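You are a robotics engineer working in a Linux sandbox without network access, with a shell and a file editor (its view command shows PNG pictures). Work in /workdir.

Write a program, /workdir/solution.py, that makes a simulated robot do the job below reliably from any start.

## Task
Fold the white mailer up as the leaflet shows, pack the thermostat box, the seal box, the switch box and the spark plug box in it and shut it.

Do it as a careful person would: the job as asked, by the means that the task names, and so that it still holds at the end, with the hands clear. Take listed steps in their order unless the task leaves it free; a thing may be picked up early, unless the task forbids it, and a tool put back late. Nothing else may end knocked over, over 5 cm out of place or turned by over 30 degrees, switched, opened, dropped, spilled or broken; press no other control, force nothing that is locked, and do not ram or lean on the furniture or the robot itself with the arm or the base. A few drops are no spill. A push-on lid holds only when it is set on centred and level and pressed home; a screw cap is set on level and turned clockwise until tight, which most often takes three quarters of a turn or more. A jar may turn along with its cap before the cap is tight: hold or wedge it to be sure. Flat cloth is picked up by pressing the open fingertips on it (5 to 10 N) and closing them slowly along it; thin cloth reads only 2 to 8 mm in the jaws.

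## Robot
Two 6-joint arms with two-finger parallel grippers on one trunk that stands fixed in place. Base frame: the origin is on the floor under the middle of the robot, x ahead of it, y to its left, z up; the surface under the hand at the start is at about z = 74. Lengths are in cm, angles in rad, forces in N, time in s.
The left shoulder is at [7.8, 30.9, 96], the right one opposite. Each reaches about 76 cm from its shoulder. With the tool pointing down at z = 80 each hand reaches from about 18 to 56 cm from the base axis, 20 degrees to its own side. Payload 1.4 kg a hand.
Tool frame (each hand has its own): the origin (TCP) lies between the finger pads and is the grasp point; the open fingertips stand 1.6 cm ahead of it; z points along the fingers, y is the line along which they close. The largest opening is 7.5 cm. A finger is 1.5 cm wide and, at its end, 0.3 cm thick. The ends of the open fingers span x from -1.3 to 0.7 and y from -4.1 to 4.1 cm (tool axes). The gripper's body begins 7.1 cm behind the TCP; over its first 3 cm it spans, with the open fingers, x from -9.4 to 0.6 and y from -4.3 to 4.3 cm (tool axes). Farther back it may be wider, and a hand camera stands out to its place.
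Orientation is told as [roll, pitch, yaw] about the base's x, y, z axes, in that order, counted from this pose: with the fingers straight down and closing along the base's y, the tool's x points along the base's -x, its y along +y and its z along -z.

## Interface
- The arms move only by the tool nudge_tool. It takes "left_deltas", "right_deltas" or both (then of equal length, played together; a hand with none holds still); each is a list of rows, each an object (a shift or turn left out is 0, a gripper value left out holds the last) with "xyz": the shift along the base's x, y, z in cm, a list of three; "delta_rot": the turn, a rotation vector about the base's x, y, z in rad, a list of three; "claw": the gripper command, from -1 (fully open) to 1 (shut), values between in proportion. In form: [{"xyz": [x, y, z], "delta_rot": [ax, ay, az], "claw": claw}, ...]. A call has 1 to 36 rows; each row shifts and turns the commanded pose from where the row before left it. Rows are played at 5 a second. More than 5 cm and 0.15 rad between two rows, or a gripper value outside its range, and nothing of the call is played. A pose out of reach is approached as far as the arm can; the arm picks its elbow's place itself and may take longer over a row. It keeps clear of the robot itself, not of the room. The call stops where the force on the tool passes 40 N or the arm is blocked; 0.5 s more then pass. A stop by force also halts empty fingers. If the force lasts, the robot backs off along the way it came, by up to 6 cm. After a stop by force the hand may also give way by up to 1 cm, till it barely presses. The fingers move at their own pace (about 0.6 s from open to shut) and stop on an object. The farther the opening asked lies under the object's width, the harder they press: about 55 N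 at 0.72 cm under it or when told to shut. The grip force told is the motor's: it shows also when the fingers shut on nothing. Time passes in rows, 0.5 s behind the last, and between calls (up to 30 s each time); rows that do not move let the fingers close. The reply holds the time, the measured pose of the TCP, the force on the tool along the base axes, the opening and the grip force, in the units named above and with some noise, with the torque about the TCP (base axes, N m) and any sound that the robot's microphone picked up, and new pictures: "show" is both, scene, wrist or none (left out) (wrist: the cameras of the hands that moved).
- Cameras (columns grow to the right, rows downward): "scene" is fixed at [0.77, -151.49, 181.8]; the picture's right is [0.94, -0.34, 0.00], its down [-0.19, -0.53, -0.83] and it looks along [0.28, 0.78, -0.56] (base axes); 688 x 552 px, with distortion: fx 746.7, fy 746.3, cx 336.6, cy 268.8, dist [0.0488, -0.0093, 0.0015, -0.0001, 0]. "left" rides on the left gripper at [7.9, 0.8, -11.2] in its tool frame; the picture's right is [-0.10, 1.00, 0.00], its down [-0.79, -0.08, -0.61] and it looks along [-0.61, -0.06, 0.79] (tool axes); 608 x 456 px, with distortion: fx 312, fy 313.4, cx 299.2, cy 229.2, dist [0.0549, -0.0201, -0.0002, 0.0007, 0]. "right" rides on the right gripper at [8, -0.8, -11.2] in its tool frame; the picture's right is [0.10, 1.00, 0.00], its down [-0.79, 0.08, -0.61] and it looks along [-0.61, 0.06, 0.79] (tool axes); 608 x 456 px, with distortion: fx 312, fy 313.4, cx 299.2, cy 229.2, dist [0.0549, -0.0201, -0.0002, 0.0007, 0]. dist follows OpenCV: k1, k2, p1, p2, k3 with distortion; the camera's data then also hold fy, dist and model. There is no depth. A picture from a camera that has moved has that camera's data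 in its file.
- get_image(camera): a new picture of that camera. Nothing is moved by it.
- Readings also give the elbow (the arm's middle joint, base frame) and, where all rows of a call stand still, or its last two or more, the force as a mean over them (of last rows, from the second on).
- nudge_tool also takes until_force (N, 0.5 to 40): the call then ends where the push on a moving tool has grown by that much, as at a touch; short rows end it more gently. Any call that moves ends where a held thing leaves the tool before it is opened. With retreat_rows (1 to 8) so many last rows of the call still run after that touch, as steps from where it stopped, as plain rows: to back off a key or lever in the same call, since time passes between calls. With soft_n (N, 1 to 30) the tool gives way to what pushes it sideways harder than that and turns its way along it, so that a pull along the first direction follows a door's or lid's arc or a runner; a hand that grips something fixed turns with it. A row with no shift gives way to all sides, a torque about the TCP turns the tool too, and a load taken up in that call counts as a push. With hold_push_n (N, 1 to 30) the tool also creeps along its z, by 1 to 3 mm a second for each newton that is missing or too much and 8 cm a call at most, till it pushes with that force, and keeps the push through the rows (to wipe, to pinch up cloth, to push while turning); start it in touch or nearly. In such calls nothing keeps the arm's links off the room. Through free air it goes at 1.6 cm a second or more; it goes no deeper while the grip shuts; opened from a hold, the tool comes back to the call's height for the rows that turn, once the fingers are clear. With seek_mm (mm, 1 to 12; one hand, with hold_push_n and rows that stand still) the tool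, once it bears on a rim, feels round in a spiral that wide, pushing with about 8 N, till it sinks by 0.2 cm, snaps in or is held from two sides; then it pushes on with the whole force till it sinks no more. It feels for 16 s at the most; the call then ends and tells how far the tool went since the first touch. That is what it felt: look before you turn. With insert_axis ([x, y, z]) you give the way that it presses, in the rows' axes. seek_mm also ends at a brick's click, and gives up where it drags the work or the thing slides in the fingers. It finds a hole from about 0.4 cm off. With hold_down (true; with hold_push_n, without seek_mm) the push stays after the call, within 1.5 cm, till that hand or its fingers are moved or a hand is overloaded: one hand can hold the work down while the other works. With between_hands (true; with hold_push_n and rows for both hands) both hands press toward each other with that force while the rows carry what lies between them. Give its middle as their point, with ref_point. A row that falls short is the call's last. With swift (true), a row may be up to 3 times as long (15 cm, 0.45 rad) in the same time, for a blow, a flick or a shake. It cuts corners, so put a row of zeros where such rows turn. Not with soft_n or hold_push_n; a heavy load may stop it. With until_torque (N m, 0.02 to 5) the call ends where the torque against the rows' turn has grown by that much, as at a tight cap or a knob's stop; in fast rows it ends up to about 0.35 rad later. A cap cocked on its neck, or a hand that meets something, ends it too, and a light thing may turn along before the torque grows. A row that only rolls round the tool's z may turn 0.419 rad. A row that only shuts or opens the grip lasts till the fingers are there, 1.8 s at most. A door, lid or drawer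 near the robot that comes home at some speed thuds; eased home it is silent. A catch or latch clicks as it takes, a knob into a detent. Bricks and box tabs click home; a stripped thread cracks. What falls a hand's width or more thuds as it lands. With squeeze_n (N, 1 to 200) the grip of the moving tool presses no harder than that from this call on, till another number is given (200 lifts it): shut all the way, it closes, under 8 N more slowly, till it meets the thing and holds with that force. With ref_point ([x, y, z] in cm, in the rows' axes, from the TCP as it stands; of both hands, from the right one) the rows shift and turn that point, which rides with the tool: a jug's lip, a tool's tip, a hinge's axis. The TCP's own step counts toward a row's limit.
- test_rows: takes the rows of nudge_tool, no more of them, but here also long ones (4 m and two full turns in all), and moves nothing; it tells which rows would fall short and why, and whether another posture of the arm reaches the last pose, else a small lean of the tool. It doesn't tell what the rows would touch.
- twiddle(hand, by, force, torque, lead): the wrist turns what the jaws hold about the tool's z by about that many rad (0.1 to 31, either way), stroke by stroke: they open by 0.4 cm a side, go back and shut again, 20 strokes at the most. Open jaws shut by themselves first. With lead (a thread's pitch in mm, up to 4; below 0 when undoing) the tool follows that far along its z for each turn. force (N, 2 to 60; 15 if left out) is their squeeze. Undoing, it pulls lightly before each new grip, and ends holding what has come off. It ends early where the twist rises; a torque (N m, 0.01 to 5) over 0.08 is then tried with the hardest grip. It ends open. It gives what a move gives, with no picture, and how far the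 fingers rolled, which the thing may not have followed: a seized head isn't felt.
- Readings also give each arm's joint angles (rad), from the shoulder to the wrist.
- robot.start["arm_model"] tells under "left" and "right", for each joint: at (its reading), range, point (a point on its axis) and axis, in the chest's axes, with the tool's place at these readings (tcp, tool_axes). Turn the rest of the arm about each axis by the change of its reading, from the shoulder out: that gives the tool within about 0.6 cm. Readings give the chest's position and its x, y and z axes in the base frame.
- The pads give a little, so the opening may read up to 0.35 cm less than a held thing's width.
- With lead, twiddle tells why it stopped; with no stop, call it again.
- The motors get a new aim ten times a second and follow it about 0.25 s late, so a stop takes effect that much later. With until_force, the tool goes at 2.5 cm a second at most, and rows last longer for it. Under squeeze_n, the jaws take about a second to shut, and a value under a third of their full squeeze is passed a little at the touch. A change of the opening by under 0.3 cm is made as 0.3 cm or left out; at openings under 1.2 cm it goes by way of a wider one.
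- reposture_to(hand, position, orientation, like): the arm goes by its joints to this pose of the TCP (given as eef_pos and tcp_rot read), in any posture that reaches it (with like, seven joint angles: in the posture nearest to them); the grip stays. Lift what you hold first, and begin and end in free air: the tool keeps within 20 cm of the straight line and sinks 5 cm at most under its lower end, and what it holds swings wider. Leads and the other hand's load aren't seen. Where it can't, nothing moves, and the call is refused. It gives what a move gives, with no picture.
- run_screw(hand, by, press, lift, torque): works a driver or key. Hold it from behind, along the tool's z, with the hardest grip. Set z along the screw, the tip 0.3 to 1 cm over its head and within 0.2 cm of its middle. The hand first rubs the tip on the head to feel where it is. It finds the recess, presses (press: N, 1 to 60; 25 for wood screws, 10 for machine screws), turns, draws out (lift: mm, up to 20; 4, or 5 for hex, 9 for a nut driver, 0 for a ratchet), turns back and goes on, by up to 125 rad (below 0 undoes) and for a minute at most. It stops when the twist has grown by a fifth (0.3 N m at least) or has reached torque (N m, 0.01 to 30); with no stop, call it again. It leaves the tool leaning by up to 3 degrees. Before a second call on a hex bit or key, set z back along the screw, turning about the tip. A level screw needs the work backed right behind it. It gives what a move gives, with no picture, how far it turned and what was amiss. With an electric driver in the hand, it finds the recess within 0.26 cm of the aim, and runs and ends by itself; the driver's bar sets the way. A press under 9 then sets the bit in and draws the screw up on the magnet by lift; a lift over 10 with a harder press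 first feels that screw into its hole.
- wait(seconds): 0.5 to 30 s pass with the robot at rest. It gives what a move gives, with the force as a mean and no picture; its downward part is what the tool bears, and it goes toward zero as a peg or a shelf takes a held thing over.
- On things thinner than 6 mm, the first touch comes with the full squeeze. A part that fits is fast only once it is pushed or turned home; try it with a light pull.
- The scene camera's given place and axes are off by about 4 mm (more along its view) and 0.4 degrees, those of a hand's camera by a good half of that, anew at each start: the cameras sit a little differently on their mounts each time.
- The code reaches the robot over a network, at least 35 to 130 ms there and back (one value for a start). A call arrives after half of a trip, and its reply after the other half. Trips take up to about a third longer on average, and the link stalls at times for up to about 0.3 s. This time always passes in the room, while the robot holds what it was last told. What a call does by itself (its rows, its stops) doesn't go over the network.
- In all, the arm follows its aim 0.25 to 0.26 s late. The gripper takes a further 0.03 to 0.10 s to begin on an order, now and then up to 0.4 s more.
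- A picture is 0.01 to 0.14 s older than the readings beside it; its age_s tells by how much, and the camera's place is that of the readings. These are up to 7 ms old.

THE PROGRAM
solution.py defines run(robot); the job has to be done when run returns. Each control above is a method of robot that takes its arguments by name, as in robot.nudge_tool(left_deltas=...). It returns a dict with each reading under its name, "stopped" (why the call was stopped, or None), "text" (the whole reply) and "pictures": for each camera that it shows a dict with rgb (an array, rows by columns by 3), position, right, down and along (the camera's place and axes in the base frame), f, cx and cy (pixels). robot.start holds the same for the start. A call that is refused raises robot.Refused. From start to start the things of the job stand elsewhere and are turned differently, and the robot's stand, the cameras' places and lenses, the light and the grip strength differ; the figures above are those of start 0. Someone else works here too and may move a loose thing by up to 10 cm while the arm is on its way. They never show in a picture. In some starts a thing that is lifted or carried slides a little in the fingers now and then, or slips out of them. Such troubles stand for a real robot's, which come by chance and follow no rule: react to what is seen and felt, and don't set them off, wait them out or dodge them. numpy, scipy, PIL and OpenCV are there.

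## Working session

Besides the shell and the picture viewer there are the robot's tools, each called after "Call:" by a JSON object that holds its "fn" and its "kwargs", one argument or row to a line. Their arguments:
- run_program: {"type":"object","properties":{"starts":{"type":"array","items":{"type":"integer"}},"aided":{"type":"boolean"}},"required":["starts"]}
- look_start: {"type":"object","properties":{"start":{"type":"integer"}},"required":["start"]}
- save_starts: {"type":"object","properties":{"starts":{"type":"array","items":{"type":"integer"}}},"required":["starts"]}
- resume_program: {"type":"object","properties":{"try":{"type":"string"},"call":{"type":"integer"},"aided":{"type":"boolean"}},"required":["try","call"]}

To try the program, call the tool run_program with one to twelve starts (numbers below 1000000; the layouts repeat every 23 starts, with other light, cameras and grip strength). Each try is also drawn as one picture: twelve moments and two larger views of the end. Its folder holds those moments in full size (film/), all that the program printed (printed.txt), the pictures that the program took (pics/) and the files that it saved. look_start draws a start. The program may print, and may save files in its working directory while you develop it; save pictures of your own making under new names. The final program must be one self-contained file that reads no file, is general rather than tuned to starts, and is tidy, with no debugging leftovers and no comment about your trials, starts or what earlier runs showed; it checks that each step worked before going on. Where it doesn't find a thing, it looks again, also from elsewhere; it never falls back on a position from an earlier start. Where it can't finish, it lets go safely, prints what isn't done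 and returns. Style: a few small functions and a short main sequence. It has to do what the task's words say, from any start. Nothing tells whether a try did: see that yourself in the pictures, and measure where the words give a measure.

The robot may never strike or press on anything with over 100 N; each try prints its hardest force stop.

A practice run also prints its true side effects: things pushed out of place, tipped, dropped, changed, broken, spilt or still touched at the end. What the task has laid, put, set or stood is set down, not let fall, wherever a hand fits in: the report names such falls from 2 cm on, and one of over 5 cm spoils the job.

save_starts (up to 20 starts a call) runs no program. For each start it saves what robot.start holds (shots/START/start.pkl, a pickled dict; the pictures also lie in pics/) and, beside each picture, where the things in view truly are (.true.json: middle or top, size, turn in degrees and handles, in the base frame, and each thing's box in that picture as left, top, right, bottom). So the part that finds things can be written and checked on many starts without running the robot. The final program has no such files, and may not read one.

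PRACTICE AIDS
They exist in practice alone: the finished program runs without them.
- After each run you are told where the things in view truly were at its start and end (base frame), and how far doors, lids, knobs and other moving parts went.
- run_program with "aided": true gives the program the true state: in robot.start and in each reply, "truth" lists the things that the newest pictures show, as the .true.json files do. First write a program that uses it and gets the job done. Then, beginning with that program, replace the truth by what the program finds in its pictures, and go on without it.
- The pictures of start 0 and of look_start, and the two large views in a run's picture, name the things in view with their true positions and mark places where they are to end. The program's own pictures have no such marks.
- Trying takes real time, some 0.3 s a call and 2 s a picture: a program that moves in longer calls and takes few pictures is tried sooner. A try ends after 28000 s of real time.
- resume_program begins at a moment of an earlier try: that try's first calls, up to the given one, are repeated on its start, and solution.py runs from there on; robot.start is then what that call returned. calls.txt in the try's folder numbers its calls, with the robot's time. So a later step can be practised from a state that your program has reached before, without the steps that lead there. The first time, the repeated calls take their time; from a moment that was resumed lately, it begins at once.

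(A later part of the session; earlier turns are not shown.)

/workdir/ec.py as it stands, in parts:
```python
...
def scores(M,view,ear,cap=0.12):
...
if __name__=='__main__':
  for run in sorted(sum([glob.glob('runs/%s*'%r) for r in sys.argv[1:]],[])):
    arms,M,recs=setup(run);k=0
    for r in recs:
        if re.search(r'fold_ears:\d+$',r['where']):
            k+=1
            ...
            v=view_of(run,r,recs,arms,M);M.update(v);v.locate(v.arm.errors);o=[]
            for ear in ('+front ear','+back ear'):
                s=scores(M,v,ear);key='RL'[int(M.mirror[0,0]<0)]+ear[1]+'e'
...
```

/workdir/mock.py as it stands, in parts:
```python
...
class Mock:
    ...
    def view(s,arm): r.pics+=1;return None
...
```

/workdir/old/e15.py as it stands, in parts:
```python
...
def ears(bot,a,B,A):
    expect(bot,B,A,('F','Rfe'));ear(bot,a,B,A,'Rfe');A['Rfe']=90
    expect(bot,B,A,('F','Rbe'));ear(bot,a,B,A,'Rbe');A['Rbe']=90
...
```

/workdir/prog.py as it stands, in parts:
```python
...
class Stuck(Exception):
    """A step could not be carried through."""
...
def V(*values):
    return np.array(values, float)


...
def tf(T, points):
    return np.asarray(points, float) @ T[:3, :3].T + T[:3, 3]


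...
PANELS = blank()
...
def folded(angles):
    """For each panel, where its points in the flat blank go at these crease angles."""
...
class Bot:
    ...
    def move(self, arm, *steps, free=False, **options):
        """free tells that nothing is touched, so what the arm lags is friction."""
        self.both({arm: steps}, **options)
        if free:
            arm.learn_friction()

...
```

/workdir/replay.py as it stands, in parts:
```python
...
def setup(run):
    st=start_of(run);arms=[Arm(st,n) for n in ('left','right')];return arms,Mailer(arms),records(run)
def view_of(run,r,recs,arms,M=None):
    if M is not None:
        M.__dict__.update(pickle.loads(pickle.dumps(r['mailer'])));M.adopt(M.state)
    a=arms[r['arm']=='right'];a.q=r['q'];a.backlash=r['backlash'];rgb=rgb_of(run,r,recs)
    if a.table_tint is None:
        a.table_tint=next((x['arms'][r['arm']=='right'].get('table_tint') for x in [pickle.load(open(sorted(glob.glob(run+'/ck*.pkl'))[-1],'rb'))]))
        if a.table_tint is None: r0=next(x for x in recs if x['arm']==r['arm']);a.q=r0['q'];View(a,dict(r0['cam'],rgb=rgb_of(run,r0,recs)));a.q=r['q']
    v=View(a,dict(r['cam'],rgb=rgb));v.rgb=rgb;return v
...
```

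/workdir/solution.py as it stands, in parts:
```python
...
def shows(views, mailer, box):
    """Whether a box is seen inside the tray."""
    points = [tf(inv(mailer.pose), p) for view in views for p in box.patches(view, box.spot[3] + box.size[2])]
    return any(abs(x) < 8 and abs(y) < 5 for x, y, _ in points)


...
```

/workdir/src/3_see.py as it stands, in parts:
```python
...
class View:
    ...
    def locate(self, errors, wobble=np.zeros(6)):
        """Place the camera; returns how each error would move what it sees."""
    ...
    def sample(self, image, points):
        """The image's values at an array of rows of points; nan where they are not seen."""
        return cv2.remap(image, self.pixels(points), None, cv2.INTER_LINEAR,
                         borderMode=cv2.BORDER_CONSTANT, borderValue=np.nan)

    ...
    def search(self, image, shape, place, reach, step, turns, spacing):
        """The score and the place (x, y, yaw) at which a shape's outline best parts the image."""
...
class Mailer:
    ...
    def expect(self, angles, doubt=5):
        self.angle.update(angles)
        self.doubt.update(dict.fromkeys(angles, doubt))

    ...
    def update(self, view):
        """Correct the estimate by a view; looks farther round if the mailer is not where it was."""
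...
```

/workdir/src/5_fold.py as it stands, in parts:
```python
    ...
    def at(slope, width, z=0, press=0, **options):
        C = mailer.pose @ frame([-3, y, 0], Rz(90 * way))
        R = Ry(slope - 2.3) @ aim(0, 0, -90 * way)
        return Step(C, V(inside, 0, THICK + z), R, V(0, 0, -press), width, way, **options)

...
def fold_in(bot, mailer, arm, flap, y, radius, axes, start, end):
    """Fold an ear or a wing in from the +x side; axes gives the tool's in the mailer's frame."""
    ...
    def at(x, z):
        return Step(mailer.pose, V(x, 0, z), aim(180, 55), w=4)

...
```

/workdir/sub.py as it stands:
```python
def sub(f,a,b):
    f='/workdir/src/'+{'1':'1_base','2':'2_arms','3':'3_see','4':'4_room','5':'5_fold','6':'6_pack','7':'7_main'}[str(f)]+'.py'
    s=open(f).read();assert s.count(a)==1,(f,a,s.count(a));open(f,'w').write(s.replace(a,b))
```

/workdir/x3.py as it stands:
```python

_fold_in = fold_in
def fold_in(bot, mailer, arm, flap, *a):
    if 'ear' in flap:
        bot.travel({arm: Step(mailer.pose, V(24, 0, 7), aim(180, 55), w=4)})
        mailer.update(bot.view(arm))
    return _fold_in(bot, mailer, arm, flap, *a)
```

```bash
cd /workdir && cat > e12.py <<'E'
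from sub import sub
sub(3,'''    def see(self, views, flaps=()):''','''    def ear_is_in(self, view, ear):
        """Whether the free edges of a folded ear show; it stands darker than the flat card behind it."""
        wall = PANELS[ear][0]
        lines = [np.r_[np.linspace((9.6, 5.4 + d, 0), (12.6, 5.4 + d, 0), 7),
                       np.linspace((13.3 - d, 6, 0), (13.3 - d, 8.2, 0), 7)] * V(1, 1 if wall == 'back' else -1, 1)
                 for d in (0.25, -0.25)]

        def contrast(angle, lean):
            T = self.pose @ folded(self.angle | {ear: angle, wall: self.angle[wall] + lean})[ear]
            inside, outside = view.sample(view.brightness, tf(T, lines))
            return np.clip(np.nan_to_num(outside - inside) / 0.1, -1, 1).mean()

        view.locate(view.arm.errors)
        return any(contrast(angle, lean) > 0.82 for angle in range(65, 106, 5) for lean in range(-10, 11, 2))

    def see(self, views, flaps=()):''')
sub(5,'''    """Fold both ears in until they are seen to stay there, then push them square."""''',
'''    """Fold both ears in, again if one is not seen to stay there, and push them square."""''')
sub(5,"""    for _ in range(4):
        for flap in out:
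""","""    for _ in range(3):
        mailer.expect({flap: min(mailer.angle[flap], -8) for flap in out}, 8)
        for flap in out:
""")
sub(5,"*ears[flap], min(mailer.angle[flap], -5) - 24, 152)","*ears[flap], mailer.angle[flap] - 24, 152)")
sub(5,"""        mailer.see([bot.view(arm)], ears)
        out = [flap for flap in ears if mailer.angle[flap] < 55]
        if not out:
            return bot.move(arm, at(14, 5), at(11.5, 2.8), at(7.6, 2.8), at(12, 3.5), speed=9, rest=0)
    raise Stuck('an ear does not stay in')
""","""        view = bot.view(arm)
        mailer.update(view)
        out = [flap for flap in ears if not mailer.ear_is_in(view, flap)]
        if not out:
            break
    bot.move(arm, at(14, 5), at(11.5, 2.8), at(7.6, 2.8), at(12, 3.5), speed=9, rest=0)
""")
E
python3 e12.py && grep -n "\.see(" src/*.py; grep -h "^[0-9].*fold_in:[0-9]*>approach" runs/076_start50/log.txt | head -0; EXTRA=x3.py STOP='pack the thermostat' ./build dev && EVERY=4 timeout 500 python3 mock.py 0 2>&1 | tail -8 | cut -c1-200
```

```text
src/4_room.py:35:        if mailer.see(views, flaps):
src/4_room.py:226:    mailer.see([bot.view(arm) for arm in spots])
    ~~~~~~~~~^^^^^^^^^^^^^^^^^^
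  File "/workdir/prog.py", line 1313, in fold_ears
    out = [flap for flap in ears if not mailer.ear_is_in(view, flap)]
                                        ~~~~~~~~~~~~~~~~^^^^^^^^^^^^
  File "/workdir/prog.py", line 768, in ear_is_in
    view.locate(view.arm.errors)
    ^^^^^^^^^^^
AttributeError: 'NoneType' object has no attribute 'locate'
```

```bash
cd /workdir && cat > e13.py <<'E'
from sub import sub
sub(5,"""    out = list(ears)
    for _ in range(3):
        mailer.expect({flap: min(mailer.angle[flap], -8) for flap in out}, 8)
        for flap in out:
            fold_in(bot, mailer, arm, flap, *ears[flap], mailer.angle[flap] - 24, 152)
""","""    out = {flap: min(mailer.angle[flap], -5) for flap in ears}
    for _ in range(3):
        for flap, angle in out.items():
            fold_in(bot, mailer, arm, flap, *ears[flap], angle - 24, 152)
""")
sub(5,"""        out = [flap for flap in ears if not mailer.ear_is_in(view, flap)]
""","""        out = {flap: angle for flap, angle in out.items() if not mailer.ear_is_in(view, flap)}
""")
E
python3 e13.py; grep -n "judge\|update" mock.py | head; sed -n 1,75p src/4_room.py
```

```text
96:    Bot.view=view;Mailer.update=lambda s,v:True;Mailer.missing=lambda s,v:False;Mailer.judge=lambda *a:False
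# ---------------------------------------------------------------- finding things and making room

HOME = (34, -22, 25), aim(40, 5)
FRONT_VIEW = (31, -23.5, 26), aim(12, 11)
LOOKOUTS = [HOME, FRONT_VIEW, ((42, -28, 24), aim(80, 0) @ Rx(8))]
SIDE_VIEWS = [((28, -36, 23), aim(-5, 0)), ((38, -22, 23), aim(-35, 0))]
CALIBRATION = [((33, -14, 20), aim(30, 0)), ((42, -16, 18), aim(100, 0)), ((40, -25, 14), aim(90, 45)),
               ((38, -14, 12), aim(90, 55, -90)), ((36, -8, 12), aim(0, 30)), ((36, -8, 14), aim(90, 28)),
               ((34, -6, 20), aim(-30, 0))]
WORK_ZONES = [(18, 70, -18, 18), (29, 51, -38, 38), (33, 49, 0, 46)]  # x and y ranges, the lid towards +y
TRAY = V(40.5, 0, -90)


def lookout(arm, pose=HOME):
    return Step(arm.own, *pose, w=0)


def go_home(bot, *arms):
    bot.travel({arm: lookout(arm) for arm in arms or bot.arms})


def rise(bot, arms, height):
    """Take the load off and lift the fingertips straight up to a height."""
    starts = {arm: here(arm) for arm in arms}
    for arm in arms:
        arm.bias = np.zeros(6)
    bot.both({arm: [step, lifted(step, max(0, TABLE + height - step.T[2, 3]))]
              for arm, step in starts.items()}, speed=11, rest=0)


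def look(bot, mailer, *flaps):
    """See where the mailer is, and how these flaps stand; from elsewhere too, if need be."""
    for pose in [FRONT_VIEW if mailer.angle['back'] > 35 else HOME] + LOOKOUTS:
        views = scan(bot, bot.arms, [pose])
        if mailer.see(views, flaps):
            return views
        mailer.touched(30)
    raise Stuck('the mailer is not to be seen')


def check_place(bot, mailer, arm):
    """Correct the mailer's place by a close view, and stop if it has been moved."""
    before, view = mailer.pose, bot.view(arm)
    mailer.touched(0.1)
    lost = not mailer.update(view) and mailer.missing(view) and not bot.retrying
    if lost or np.any(V(*gap(before, mailer.pose)) > (3, 12 * D)):
        raise Stuck('the mailer is not where it was')


def approach(bot, mailer, arm, hover):
    """Go to the pose that hover gives, and again if the mailer is then seen a little elsewhere."""
    for _ in range(3):
        step = hover()
        bot.travel({arm: step})
        check_place(bot, mailer, arm)
        if gap(step.T, hover().T)[0] < 1.5:
            return


def survey(bot, mailer):
    """See the flat blank from many poses, which calibrates the arms."""
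    look(bot, mailer)
    for arm in bot.arms:
        for pose in CALIBRATION:
            bot.travel({arm: lookout(arm, pose)})
            mailer.update(bot.view(arm))
        go_home(bot, arm)


def scan(bot, arms, poses):
    views = []
    for pose in poses:
        bot.travel({arm: lookout(arm, pose) for arm in arms})
        views += [bot.view(arm) for arm in arms]
    return views
```

```bash
cd /workdir && sed -i 's/Mailer.judge=lambda \*a:False/Mailer.judge=lambda *a:False;Mailer.ear_is_in=lambda *a:True/' mock.py && EXTRA=x3.py STOP='pack the thermostat' ./build dev && EVERY=4 timeout 500 python3 mock.py 0 2>&1 | tail -5 | cut -c1-200
```

```text
   park seal box -> [37.  47.  28.7] in pack
   not ok fold the left wing
   not ok fold the right wing
   not ok shut the lid
start 0 time 707 calls 323 pics 113 place [ 40.5   0.  -90. ]
```

Call:
{"fn": "run_program", "kwargs": {
  "starts": [50,60,1027,72,79],
  "aided": true
}}

```text
start 50: the program ran to its end; ended at 588 s after 353 calls; force stops 0; side effects: none; picture: runs/077_start50/film.png
truly, at the start (base frame, cm): white mailer middle [46.0, -11.7, 74.1], turned -146.0 degrees; thermostat box middle [40.1, 29.8, 75.3], turned 40.0 degrees; white mailer inside top [46.2, -12.0, 74.3], turned -146.0 degrees; seal box middle [36.1, 10.7, 74.9], turned -91.0 degrees; switch box middle [37.8, -31.7, 75.3], turned 127.0 degrees; spark plug box middle [30.8, -39.3, 75.1], turned -169.0 degrees; white mailer front wall middle [41.5, -5.0, 74.1], turned to 0.0 degrees (shut 90.0, open 0.0); white mailer right inner wall middle [31.0, -21.9, 74.1], turned to -0.0 degrees (shut 90.0, open 0.0); white mailer right wall top middle [33.6, -20.1, 74.1], turned to -0.0 degrees (shut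 90.0, open 0.0); white mailer right front ear middle [32.7, -11.2, 74.1], turned to -0.0 degrees (shut 90.0, open 0.0); white mailer left front ear middle [50.4, 0.9, 74.1], turned to -0.0 degrees (shut 90.0, open 0.0); white mailer right outer wall middle [36.3, -18.3, 74.1], turned to -0.0 degrees (shut 90.0, open 0.0); white mailer right back ear middle [41.6, -24.2, 74.1], turned to 0.0 degrees (shut 90.0, open 0.0); white mailer left outer wall middle [55.7, -5.1, 74.1], turned to -0.0 degrees (shut 90.0, open 0.0); white mailer back wall middle [50.5, -18.3, 74.1], turned to -0.0 degrees (shut 90.0, open 0.0); white mailer left wall top middle [58.4, -3.2, 74.1], turned to -0.0 degrees (shut 90.0, open 0.0)
truly, at the end (base frame, cm): white mailer middle [41.5, -1.1, 74.1], turned -92.0 degrees; thermostat box middle [48.2, 42.7, 75.3], turned 18.0 degrees; white mailer inside top [41.9, -1.1, 74.3], turned -92.0 degrees; seal box middle [39.0, 46.8, 74.9], turned 28.0 degrees; switch box middle [59.7, -23.4, 75.3], turned -173.0 degrees; spark plug box middle [37.7, -47.8, 75.1], turned 149.0 degrees; white mailer right lid wing middle [46.7, -11.1, 85.0], turned to 0.1 degrees (shut 90.0, open 0.0); white mailer left lid wing middle [47.4, 8.5, 85.0], turned to 1.1 degrees (shut 90.0, open 0.0); white mailer right wall top middle [41.2, -9.6, 80.0], turned to 82.2 degrees (shut 90.0, open 0.0); white mailer tuck flap middle [46.9, -1.3, 92.4], turned to 13.2 degrees (shut 90.0, open 0.0); white mailer left wall top middle [41.9, 7.4, 80.0], turned to 83.1 degrees (shut 90.0, open 0.0); white mailer right outer wall middle [41.2, -9.9, 77.1], turned to 89.6 degrees (shut 90.0, open 0.0); white mailer right inner wall middle [41.2, -9.2, 77.2], turned to 97.0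 degrees (shut 90.0, open 0.0); white mailer left front ear middle [39.0, 7.5, 76.9], turned to 89.4 degrees (shut 90.0, open 0.0); white mailer left outer wall middle [41.9, 7.8, 77.1], turned to 89.5 degrees (shut 90.0, open 0.0); white mailer left inner wall middle [41.9, 7.0, 77.2], turned to 96.2 degrees (shut 90.0, open 0.0)
truly, parts that move: white mailer front wall turns from 90 (shut) to 0 (open) degrees: 0 at the start, -0.1 to 142.5 on the way, 90.3 at the end; white mailer right inner wall turns from 90 (shut) to 0 (open) degrees: -0 at the start, -0 to 110.6 on the way, 97 at the end; white mailer right wall top turns from 90 (shut) to 0 (open) degrees: -0 at the start, -0 to 98.2 on the way, 82.2 at the end; white mailer right front ear turns from 90 (shut) to 0 (open) degrees: -0 at the start, -16.8 to 156.4 on the way, 89.4 at the end; white mailer left front ear turns from 90 (shut) to 0 (open) degrees: -0 at the start, -16.8 to 153 on the way, 89.4 at the end; white mailer right outer wall turns from 90 (shut) to 0 (open) degrees: -0 at the start, -0 to 90.4 on the way, 89.6 at the end; white mailer right back ear turns from 90 (shut) to 0 (open) degrees: 0 at the start, -66.4 to 152 on the way, 89.4 at the end; white mailer left outer wall turns from 90 (shut) to 0 (open) degrees: -0 at the start, -0 to 90.4 on the way, 89.5 at the end

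start 60: the program ran to its end; ended at 500 s after 294 calls; force stops 0; side effects: none; picture: runs/077_start60/film.png
truly, at the start (base frame, cm): white mailer middle [49.8, 8.1, 74.1], turned 179.0 degrees; thermostat box middle [64.9, 26.3, 75.3], turned -122.0 degrees; white mailer inside top [49.8, 7.7, 74.3], turned 179.0 degrees; seal box middle [46.7, 40.5, 74.9], turned 47.0 degrees; switch box middle [53.3, -39.1, 75.3], turned -143.0 degrees; spark plug box middle [57.4, -27.2, 75.1], turned -175.0 degrees; white mailer right front ear middle [39.2, 16.3, 74.1], turned to -0.0 degrees (shut 90.0, open 0.0); white mailer right wall top middle [34.8, 8.5, 74.1], turned to -0.0 degrees (shut 90.0, open 0.0); white mailer right outer wall middle [38.0, 8.4, 74.1], turned to -0.0 degrees (shut 90.0, open 0.0); white mailer right inner wall middle [31.6, 8.6, 74.1], turned to -0.0 degrees (shut 90.0, open 0.0); white mailer front wall middle [50.0, 16.1, 74.1], turned to 0.0 degrees (shut 90.0, open 0.0); white mailer right back ear middle [38.8, 0.5, 74.1], turned to 0.0 degrees (shut 90.0, open 0.0); white mailer back wall middle [49.6, 0.0, 74.1], turned to -0.0 degrees (shut 90.0, open 0.0); white mailer right lid wing middle [39.6, -7.6, 74.1], turned to 0.0 degrees (shut 90.0, open 0.0); white mailer left front ear middle [60.7, 15.8, 74.1], turned to -0.0 degrees (shut 90.0, open 0.0); white mailer left outer wall middle [61.5, 7.8, 74.1], turned to -0.0 degrees (shut 90.0, open 0.0)
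truly, at the end (base frame, cm): white mailer middle [40.9, -0.7, 74.1], turned -92.0 degrees; thermostat box middle [64.9, 26.3, 75.3], turned -122.0 degrees; white mailer inside top [41.3, -0.7, 74.3], turned -92.0 degrees; seal box middle [46.7, 40.5, 74.9], turned 47.0 degrees; switch box middle [53.3, -39.1, 75.3], turned -143.0 degrees; spark plug box middle [57.4, -27.2, 75.1], turned -175.0 degrees; white mailer right lid wing middle [46.0, -10.7, 85.0], turned to -0.2 degrees (shut 90.0, open 0.0); white mailer left lid wing middle [46.5, 9.0, 85.0], turned to 0.8 degrees (shut 90.0, open 0.0); white mailer right wall top middle [40.6, -9.2, 80.0], turned to 81.6 degrees (shut 90.0, open 0.0); white mailer left wall top middle [41.1, 7.8, 80.0], turned to 82.3 degrees (shut 90.0, open 0.0); white mailer tuck flap middle [45.9, -0.8, 92.4], turned to 13.3 degrees (shut 90.0, open 0.0); white mailer right front ear middle [37.7, -9.1, 76.9], turned to 89.4 degrees (shut 90.0, open 0.0); white mailer right outer wall middle [40.6, -9.5, 77.1], turned to 89.6 degrees (shut 90.0, open 0.0); white mailer right inner wall middle [40.6, -8.8, 77.2], turned to 97.6 degrees (shut 90.0, open 0.0); white mailer left outer wall middle [41.1, 8.2, 77.1], turned to 89.6 degrees (shut 90.0, open 0.0); white mailer left inner wall middle [41.1, 7.4, 77.2], turned to 96.9 degrees (shut 90.0, open 0.0)
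truly, parts that move: white mailer right front ear turns from 90 (shut) to 0 (open) degrees: -0 at the start, -18.7 to 157.1 on the way, 89.4 at the end; white mailer right wall top turns from 90 (shut) to 0 (open) degrees: -0 at the start, -0 to 98.2 on the way, 81.6 at the end; white mailer right outer wall turns from 90 (shut) to 0 (open) degrees: -0 at the start, -0.2 to 90.1 on the way, 89.6 at the end; white mailer right inner wall turns from 90 (shut) to 0 (open) degrees: -0 at the start, -0 to 110.7 on the way, 97.6 at the end; white mailer front wall turns from 90 (shut) to 0 (open) degrees: 0 at the start, 0 to 143.2 on the way, 90.1 at the end; white mailer right back ear turns from 90 (shut) to 0 (open) degrees: 0 at the start, -61.7 to 152.3 on the way, 89.4 at the end; white mailer back wall turns from 90 (shut) to 0 (open) degrees: -0 at the start, -0 to 155.9 on the way, 89 at the end; white mailer right lid wing turns from 90 (shut) to 0 (open) degrees: 0 at the start, -0.2 to 3.2 on the way, -0.2 at the end

start 1027: the program ran to its end; ended at 571 s after 343 calls; force stops 0; side effects: none; picture: runs/077_start1027/film.png
truly, at the start (base frame, cm): white mailer middle [42.2, 12.2, 74.1], turned -156.0 degrees; thermostat box middle [40.5, 48.2, 75.3], turned -108.0 degrees; white mailer inside top [42.4, 11.8, 74.3], turned -156.0 degrees; seal box middle [38.9, 37.2, 74.9], turned -101.0 degrees; switch box middle [34.5, -24.8, 75.3], turned -8.0 degrees; spark plug box middle [31.8, -14.1, 75.1], turned 59.0 degrees; white mailer right inner wall middle [25.7, 4.8, 74.1], turned to -0.0 degrees (shut 90.0, open 0.0); white mailer right wall top middle [28.5, 6.1, 74.1], turned to -0.0 degrees (shut 90.0, open 0.0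); white mailer right back ear middle [35.6, 0.6, 74.1], turned to 0.0 degrees (shut 90.0, open 0.0); white mailer right outer wall middle [31.5, 7.4, 74.1], turned to -0.0 degrees (shut 90.0, open 0.0); white mailer right lid wing middle [39.8, -6.4, 74.1], turned to 0.0 degrees (shut 90.0, open 0.0); white mailer right front ear middle [29.2, 15.0, 74.1], turned to -0.0 degrees (shut 90.0, open 0.0); white mailer front wall middle [39.0, 19.5, 74.1], turned to 0.0 degrees (shut 90.0, open 0.0); white mailer back wall middle [45.5, 4.8, 74.1], turned to -0.0 degrees (shut 90.0, open 0.0); white mailer lid middle [48.7, -2.4, 74.1], turned to -0.0 degrees (shut 90.0, open 0.0); white mailer left front ear middle [48.9, 23.8, 74.1], turned to -0.0 degrees (shut 90.0, open 0.0)
truly, at the end (base frame, cm): white mailer middle [41.1, -1.3, 74.1], turned -93.0 degrees; thermostat box middle [40.5, 48.2, 75.3], turned -108.0 degrees; white mailer inside top [41.5, -1.4, 74.3], turned -93.0 degrees; seal box middle [49.1, 43.4, 74.9], turned -162.0 degrees; switch box middle [52.8, -48.6, 75.3], turned -22.0 degrees; spark plug box middle [35.4, -48.0, 75.1], turned -31.0 degrees; white mailer right lid wing middle [45.7, -11.4, 85.0], turned to 0.8 degrees (shut 90.0, open 0.0); white mailer left lid wing middle [46.8, 8.2, 85.0], turned to 0.9 degrees (shut 90.0, open 0.0); white mailer right wall top middle [40.6, -9.8, 80.0], turned to 81.5 degrees (shut 90.0, open 0.0); white mailer tuck flap middle [45.7, -1.6, 92.4], turned to 12.6 degrees (shut 90.0, open 0.0); white mailer left wall top middle [41.6, 7.2, 80.0], turned to 81.7 degrees (shut 90.0, open 0.0); white mailer right outer wall middle [40.6, -10.2, 77.1], turned to 89.6 degrees (shut 90.0, open 0.0); white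 mailer right inner wall middle [40.6, -9.5, 77.2], turned to 97.7 degrees (shut 90.0, open 0.0); white mailer left outer wall middle [41.6, 7.5, 77.1], turned to 89.6 degrees (shut 90.0, open 0.0); white mailer left inner wall middle [41.6, 6.8, 77.2], turned to 97.6 degrees (shut 90.0, open 0.0); white mailer lid middle [46.3, -1.6, 84.9], turned to 0.8 degrees (shut 90.0, open 0.0)
truly, parts that move: white mailer right inner wall turns from 90 (shut) to 0 (open) degrees: -0 at the start, -0 to 111 on the way, 97.7 at the end; white mailer right wall top turns from 90 (shut) to 0 (open) degrees: -0 at the start, -0 to 98.1 on the way, 81.5 at the end; white mailer right back ear turns from 90 (shut) to 0 (open) degrees: 0 at the start, -52.6 to 146.4 on the way, 89.4 at the end; white mailer right outer wall turns from 90 (shut) to 0 (open) degrees: -0 at the start, -0 to 90 on the way, 89.6 at the end; white mailer right lid wing turns from 90 (shut) to 0 (open) degrees: 0 at the start, 0 to 0.8 on the way, 0.8 at the end; white mailer right front ear turns from 90 (shut) to 0 (open) degrees: -0 at the start, -13.2 to 157 on the way, 89.4 at the end; white mailer front wall turns from 90 (shut) to 0 (open) degrees: 0 at the start, 0 to 141.2 on the way, 89.9 at the end; white mailer back wall turns from 90 (shut) to 0 (open) degrees: -0 at the start, -0 to 153.2 on the way, 89.5 at the end

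start 72: the program ran to its end; ended at 623 s after 394 calls; force stops 0; side effects: none; picture: runs/077_start72/film.png
truly, at the start (base frame, cm): white mailer middle [49.9, 5.4, 74.1], turned 110.0 degrees; thermostat box middle [52.1, 24.6, 75.3], turned -96.0 degrees; white mailer inside top [49.5, 5.3, 74.3], turned 110.0 degrees; seal box middle [62.4, 26.3, 74.9], turned -100.0 degrees; switch box middle [37.8, -17.3, 75.3], turned 65.0 degrees; spark plug box middle [51.7, -38.8, 75.1], turned -155.0 degrees; white mailer left lid wing middle [38.3, -9.3, 74.1], turned to 0.0 degrees (shut 90.0, open 0.0); white mailer left back ear middle [46.2, -7.4, 74.1], turned to 0.0 degrees (shut 90.0, open 0.0); white mailer tuck flap middle [27.9, -2.6, 74.1], turned to -0.0 degrees (shut 90.0, open 0.0); white mailer lid middle [34.9, -0.1, 74.1], turned to -0.0 degrees (shut 90.0, open 0.0); white mailer back wall middle [42.3, 2.7, 74.1], turned to -0.0 degrees (shut 90.0, open 0.0); white mailer left wall top middle [55.1, -8.6, 74.1], turned to -0.0 degrees (shut 90.0, open 0.0); white mailer left inner wall middle [56.1, -11.6, 74.1], turned to -0.0 degrees (shut 90.0, open 0.0); white mailer left outer wall middle [53.9, -5.6, 74.1], turned to -0.0 degrees (shut 90.0, open 0.0); white mailer right lid wing middle [31.5, 9.1, 74.1], turned to 0.0 degrees (shut 90.0, open 0.0); white mailer left front ear middle [61.0, -1.9, 74.1], turned to -0.0 degrees (shut 90.0, open 0.0)
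truly, at the end (base frame, cm): white mailer middle [41.8, 0.6, 74.1], turned -90.0 degrees; thermostat box middle [56.9, 28.6, 75.3], turned -95.0 degrees; white mailer inside top [42.2, 0.6, 74.3], turned -90.0 degrees; seal box middle [62.4, 26.3, 74.9], turned -100.0 degrees; switch box middle [54.5, -46.3, 75.3], turned -19.0 degrees; spark plug box middle [58.7, -27.7, 75.1], turned -178.0 degrees; white mailer right lid wing middle [47.0, -9.2, 85.0], turned to 1.1 degrees (shut 90.0, open 0.0); white mailer left lid wing middle [47.1, 10.5, 85.0], turned to 0.4 degrees (shut 90.0, open 0.0); white mailer right wall top middle [41.9, -7.9, 80.0], turned to 80.5 degrees (shut 90.0, open 0.0); white mailer left wall top middle [41.8, 9.2, 80.0], turned to 81.2 degrees (shut 90.0, open 0.0); white mailer tuck flap middle [46.7, 0.6, 92.4], turned to 8.8 degrees (shut 90.0, open 0.0); white mailer right outer wall middle [41.9, -8.2, 77.1], turned to 89.6 degrees (shut 90.0, open 0.0); white mailer right inner wall middle [41.9, -7.5, 77.2], turned to 98.7 degrees (shut 90.0, open 0.0); white mailer left outer wall middle [41.8, 9.5, 77.1], turned to 89.6 degrees (shut 90.0, open 0.0); white mailer left inner wall middle [41.8, 8.8, 77.2], turned to 98.0 degrees (shut 90.0, open 0.0); white mailer left back ear middle [44.8, 9.2, 76.9], turned to 89.4 degrees (shut 90.0, open 0.0)
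truly, parts that move: white mailer left lid wing turns from 90 (shut) to 0 (open) degrees: 0 at the start, -0.6 to 0.4 on the way, 0.4 at the end; white mailer left back ear turns from 90 (shut) to 0 (open) degrees: 0 at the start, -58.1 to 143.8 on the way, 89.4 at the end; white mailer tuck flap turns from 90 (shut) to 0 (open) degrees: -0 at the start, -0 to 13.3 on the way, 8.8 at the end; white mailer lid turns from 90 (shut) to 0 (open) degrees: -0 at the start, -13.6 to 1.2 on the way, 1 at the end; white mailer back wall turns from 90 (shut) to 0 (open) degrees: -0 at the start, -0 to 154.8 on the way, 89.2 at the end; white mailer left wall top turns from 90 (shut) to 0 (open) degrees: -0 at the start, -0 to 97.9 on the way, 81.2 at the end; white mailer left inner wall turns from 90 (shut) to 0 (open) degrees: -0 at the start, -0 to 111 on the way, 98 at the end; white mailer left outer wall turns from 90 (shut) to 0 (open) degrees: -0 at the start, -0 to 90.4 on the way, 89.6 at the end

start 79: the program ran to its end; ended at 674 s after 435 calls; force stops 0; side effects: none; picture: runs/077_start79/film.png
truly, at the start (base frame, cm): white mailer middle [42.2, -2.6, 74.1], turned -86.0 degrees; thermostat box middle [49.8, 17.7, 75.3], turned 45.0 degrees; white mailer inside top [42.6, -2.6, 74.3], turned -86.0 degrees; seal box middle [53.3, 30.8, 74.9], turned -37.0 degrees; switch box middle [35.6, -35.3, 75.3], turned 53.0 degrees; spark plug box middle [32.7, -54.9, 75.1], turned -136.0 degrees; white mailer right inner wall middle [43.3, -20.7, 74.1], turned to -0.0 degrees (shut 90.0, open 0.0); white mailer right wall top middle [43.1, -17.5, 74.1], turned to -0.0 degrees (shut 90.0, open 0.0); white mailer right front ear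 middle [35.0, -13.8, 74.1], turned to -0.0 degrees (shut 90.0, open 0.0); white mailer right outer wall middle [42.9, -14.3, 74.1], turned to -0.0 degrees (shut 90.0, open 0.0); white mailer right back ear middle [50.8, -12.8, 74.1], turned to 0.0 degrees (shut 90.0, open 0.0); nail brush middle [55.9, -45.0, 75.7], turned -85.0 degrees; white mailer front wall middle [34.2, -3.1, 74.1], turned to 0.0 degrees (shut 90.0, open 0.0); white mailer right lid wing middle [58.7, -11.3, 74.1], turned to 0.0 degrees (shut 90.0, open 0.0); white mailer back wall middle [50.2, -2.1, 74.1], turned to -0.0 degrees (shut 90.0, open 0.0); white mailer left inner wall middle [41.0, 15.5, 74.1], turned to -0.0 degrees (shut 90.0, open 0.0)
truly, at the end (base frame, cm): white mailer middle [40.6, 0.3, 74.1], turned -89.0 degrees; thermostat box middle [53.0, 47.1, 75.3], turned 20.0 degrees; white mailer inside top [41.0, 0.3, 74.3], turned -89.0 degrees; seal box middle [61.2, 41.3, 74.9], turned 12.0 degrees; switch box middle [36.7, -45.2, 75.3], turned -26.0 degrees; spark plug box middle [32.7, -54.9, 75.1], turned -136.0 degrees; white mailer left lid wing middle [45.8, 10.2, 85.0], turned to 0.2 degrees (shut 90.0, open 0.0); white mailer right lid wing middle [46.0, -9.4, 85.0], turned to 0.9 degrees (shut 90.0, open 0.0); white mailer left wall top middle [40.5, 8.8, 80.0], turned to 82.5 degrees (shut 90.0, open 0.0); white mailer right wall top middle [40.7, -8.2, 80.0], turned to 82.6 degrees (shut 90.0, open 0.0); white mailer tuck flap middle [45.6, 0.4, 92.4], turned to 12.8 degrees (shut 90.0, open 0.0); white mailer left outer wall middle [40.5, 9.2, 77.1], turned to 89.6 degrees (shut 90.0, open 0.0); white mailer left inner wall middle [40.5, 8.5, 77.2], turned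 to 96.7 degrees (shut 90.0, open 0.0); white mailer right outer wall middle [40.7, -8.5, 77.1], turned to 89.6 degrees (shut 90.0, open 0.0); white mailer right inner wall middle [40.7, -7.8, 77.2], turned to 96.7 degrees (shut 90.0, open 0.0); white mailer lid middle [45.9, 0.4, 84.9], turned to -1.1 degrees (shut 90.0, open 0.0)
truly, parts that move: white mailer right inner wall turns from 90 (shut) to 0 (open) degrees: -0 at the start, -0 to 110.2 on the way, 96.7 at the end; white mailer right wall top turns from 90 (shut) to 0 (open) degrees: -0 at the start, -0 to 93.5 on the way, 82.6 at the end; white mailer right front ear turns from 90 (shut) to 0 (open) degrees: -0 at the start, -20.7 to 160 on the way, 89.4 at the end; white mailer right outer wall turns from 90 (shut) to 0 (open) degrees: -0 at the start, -0 to 90.4 on the way, 89.6 at the end; white mailer right back ear turns from 90 (shut) to 0 (open) degrees: 0 at the start, -62.5 to 140.6 on the way, 89.4 at the end; white mailer front wall turns from 90 (shut) to 0 (open) degrees: 0 at the start, 0 to 143.9 on the way, 90 at the end; white mailer right lid wing turns from 90 (shut) to 0 (open) degrees: 0 at the start, 0 to 6.2 on the way, 0.9 at the end; white mailer back wall turns from 90 (shut) to 0 (open) degrees: -0 at the start, -0 to 156.2 on the way, 89.5 at the end
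```

```bash
cd /workdir && N=10 W=150 ./S 077; cat > ec2.py <<'E'
import sys,glob,re,os
from replay import *
from ec import scores
for run in sorted(sum([glob.glob('runs/%s*'%r) for r in sys.argv[1:]],[])):
    arms,M,recs=setup(run);o=[]
    for r in recs:
        if re.search(r'fold_ears:\d+$',r['where']):
            v=view_of(run,r,recs,arms,M);M.update(v);v.locate(v.arm.errors);p=[]
            for ear in ('+front ear','+back ear'):
                s=scores(M,v,ear,0.1);p.append('%.2f%s'%(max(x for k,x in s.items() if 65<=k[0]<=105),'I' if M.angle[ear]>50 else 'o'))
            o.append(r['arm'][0]+'('+' '.join(p)+')')
    print(run[5:].replace('start',''),*o)
E
python3 ec2.py 077
```

```text
== runs/077_start1027 341 t571 peels 3 drags 0
## 6 fold the second side (call 279)
303   see r fold_side:1394>fold_ears:1308>fold_in:1290>approach:872>check_place:862 0.39/0.53 NO err(-0.66 0.85 1.8) sd 0.21 tuck 18/13 +front ear 88/
STOPPED
== runs/077_start50 351 t588 peels 3 drags 0
## 6 fold the second side (call 289)
STOPPED
== runs/077_start60 292 t500 peels 2 drags 0
## 6 fold the second side (call 231)
STOPPED
== runs/077_start72 392 t622 peels 3 drags 0
## 1 make room (call 33)
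STUCK position:1055>make_room:1024>park:1004>pick:941 the thermostat box is not in the fingers
## 6 fold the second side (call 330)
STOPPED
== runs/077_start79 433 t674 peels 3 drags 0
## 1 make room (call 33)
STUCK position:1060>make_room:1024>park:1004>pick:941 the seal box is not in the fingers
## 6 fold the second side (call 372)
STOPPED
077_1027 l(0.67o 0.14o) l(1.00I 0.14o) l(1.00I 1.00I) r(0.72o 0.37o) r(1.00I 0.27o) r(1.00I 1.00I)
077_50 l(0.70o 0.30o) l(1.00I 0.27o) l(1.00I 1.00I) r(0.70o 0.38o) r(1.00I 0.45o) r(1.00I 1.00I)
077_60 l(0.71o 0.46o) l(1.00I 0.45o) l(1.00I 1.00I) r(0.60o 0.86o) r(1.00I 0.93o) r(1.00I 1.00I)
077_72 l(0.67o 0.33o) l(1.00I 0.31o) l(1.00I 1.00I) r(0.69o 0.61o) r(1.00I 0.51o) r(1.00I 1.00I)
077_79 r(0.77o 0.17o) r(1.00I 0.07o) r(1.00I 1.00I) l(0.80o 0.36o) l(1.00I 0.52o) l(1.00I 1.00I)
```

```bash
cd /workdir && cat > ec3.py <<'E'
import sys,glob,re,os,pickle
from replay import *
data=[]
for run in sorted(sum([glob.glob('runs/%s*'%r) for r in ('072','076','077')],[])):
    arms,M,recs=setup(run);k=0
    for r in recs:
        if re.search(r'fold_ears:\d+$',r['where']):
            k+=1
            if k>4 and '076' in run: break
            v=view_of(run,r,recs,arms,M);M.update(v);v.locate(v.arm.errors)
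            for ear in ('+front ear','+back ear'):
                key='RL'[int(M.mirror[0,0]<0)]+ear[1]+'e';t=r['T'].get(key,0)
                isin=M.angle[ear]>50 and t>55 if '077' in run else t>55
                if '077' in run: isin=M.angle[ear]>50
                if '1027' in run and '076' in run and k>1 and 'back' in ear: continue
                data.append((run[5:]+':%d'%r['n']+ear[1],isin,v,v.pose.copy(),M.pose.copy(),dict(M.angle),ear))
def C(d,gap_,x0=9.6):
    _,_,v,vp,pose,ang,ear=d;v.pose=vp
    wall=PANELS[ear][0];sign=V(1,1 if wall=='back' else -1,1)
    lines=[np.r_[np.linspace((x0,5.4+g,0),(12.6,5.4+g,0),7),np.linspace((13.3-g,6,0),(13.3-g,8.2,0),7)]*sign for g in (gap_,-gap_)]
    out=[]
    for angle in range(65,106,5):
        for lean in range(-10,11,2):
            a,b=v.sample(v.brightness,tf(pose@folded(ang|{ear:angle,wall:ang[wall]+lean})[ear],lines));out.append(np.nan_to_num(b-a))
    return np.array(out)
for g in (.15,.2,.25,.3):
    cs=[C(d,g) for d in data]
    for name,f in (('min',lambda c:c.min(1).max()),('2nd',lambda c:np.sort(c,1)[:,1].max()),('3rd',lambda c:np.sort(c,1)[:,2].max())):
        s=np.array([f(c) for c in cs]);I=np.array([d[1] for d in data])
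        print(g,name,'in',np.sort(s[I])[:6],'out',np.sort(s[~I])[::-1][:6],I.sum(),(~I).sum())
E
python3 ec3.py
```

```text
0.15 min in [0.06 0.06 0.06 0.06 0.06 0.07] out [0.04 0.04 0.03 0.03 0.03 0.02] 61 32
0.15 2nd in [0.08 0.1  0.1  0.11 0.11 0.11] out [0.05 0.04 0.04 0.04 0.04 0.03] 61 32
0.15 3rd in [0.12 0.12 0.12 0.14 0.14 0.15] out [0.07 0.05 0.05 0.04 0.04 0.04] 61 32
0.2 min in [0.07 0.07 0.08 0.08 0.08 0.09] out [0.06 0.05 0.04 0.04 0.04 0.04] 61 32
0.2 2nd in [0.12 0.12 0.13 0.13 0.13 0.14] out [0.06 0.05 0.05 0.05 0.05 0.04] 61 32
0.2 3rd in [0.14 0.14 0.15 0.15 0.16 0.17] out [0.08 0.07 0.06 0.05 0.05 0.05] 61 32
0.25 min in [0.08 0.09 0.09 0.09 0.1  0.11] out [0.08 0.06 0.05 0.05 0.04 0.04] 61 32
0.25 2nd in [0.13 0.14 0.14 0.15 0.15 0.15] out [0.08 0.07 0.06 0.06 0.06 0.05] 61 32
0.25 3rd in [0.14 0.14 0.15 0.17 0.19 0.19] out [0.09 0.07 0.07 0.06 0.06 0.06] 61 32
0.3 min in [0.08 0.1  0.1  0.11 0.12 0.12] out [0.09 0.07 0.06 0.05 0.05 0.05] 61 32
0.3 2nd in [0.12 0.14 0.14 0.15 0.17 0.18] out [0.1  0.09 0.07 0.07 0.07 0.06] 61 32
0.3 3rd in [0.14 0.14 0.15 0.17 0.21 0.21] out [0.1  0.09 0.07 0.07 0.07 0.07] 61 32
```

```bash
cd /workdir && cat > e14.py <<'E'
from sub import sub
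sub(3,"for d in (0.25, -0.25)]","for d in (0.2, -0.2)]")
sub(3,"""        def contrast(angle, lean):
""","""        def shows(angle, lean):
""")
sub(3,"""            return np.clip(np.nan_to_num(outside - inside) / 0.1, -1, 1).mean()
""","""            return np.mean(outside - inside > 0.105) > 0.8
""")
sub(3,"any(contrast(angle, lean) > 0.82 for","any(shows(angle, lean) for")
E
python3 e14.py && ./build final && python3 - <<'E'
import glob,re
from replay import *
for run in sorted(glob.glob('runs/077*')+glob.glob('runs/076*')):
    arms,M,recs=setup(run);o=[]
    for r in recs:
        if re.search(r'fold_ears:\d+$',r['where']) and len(o)<6:
            v=view_of(run,r,recs,arms,M);M.update(v);o.append(''.join('oI'[M.ear_is_in(v,e)] for e in ('+front ear','+back ear')))
    print(run,*o)
E
cp -r src bak/src_078; cp solution.py bak/solution_078.py; grep -c RESUME solution.py; awk 'length>120' solution.py | wc -l
```

```text
runs/076_start1021 II II
runs/076_start1025 II II
runs/076_start1027 Io II
runs/076_start50 Io
runs/076_start54 II II
runs/076_start60 II II II II II II
runs/077_start1027 oo Io II oo Io II
runs/077_start50 oo Io II oo Io II
runs/077_start60 oo Io II oo Io II
runs/077_start72 oo Io II oo Io II
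runs/077_start79 oo Io II oo Io II
0
5
```

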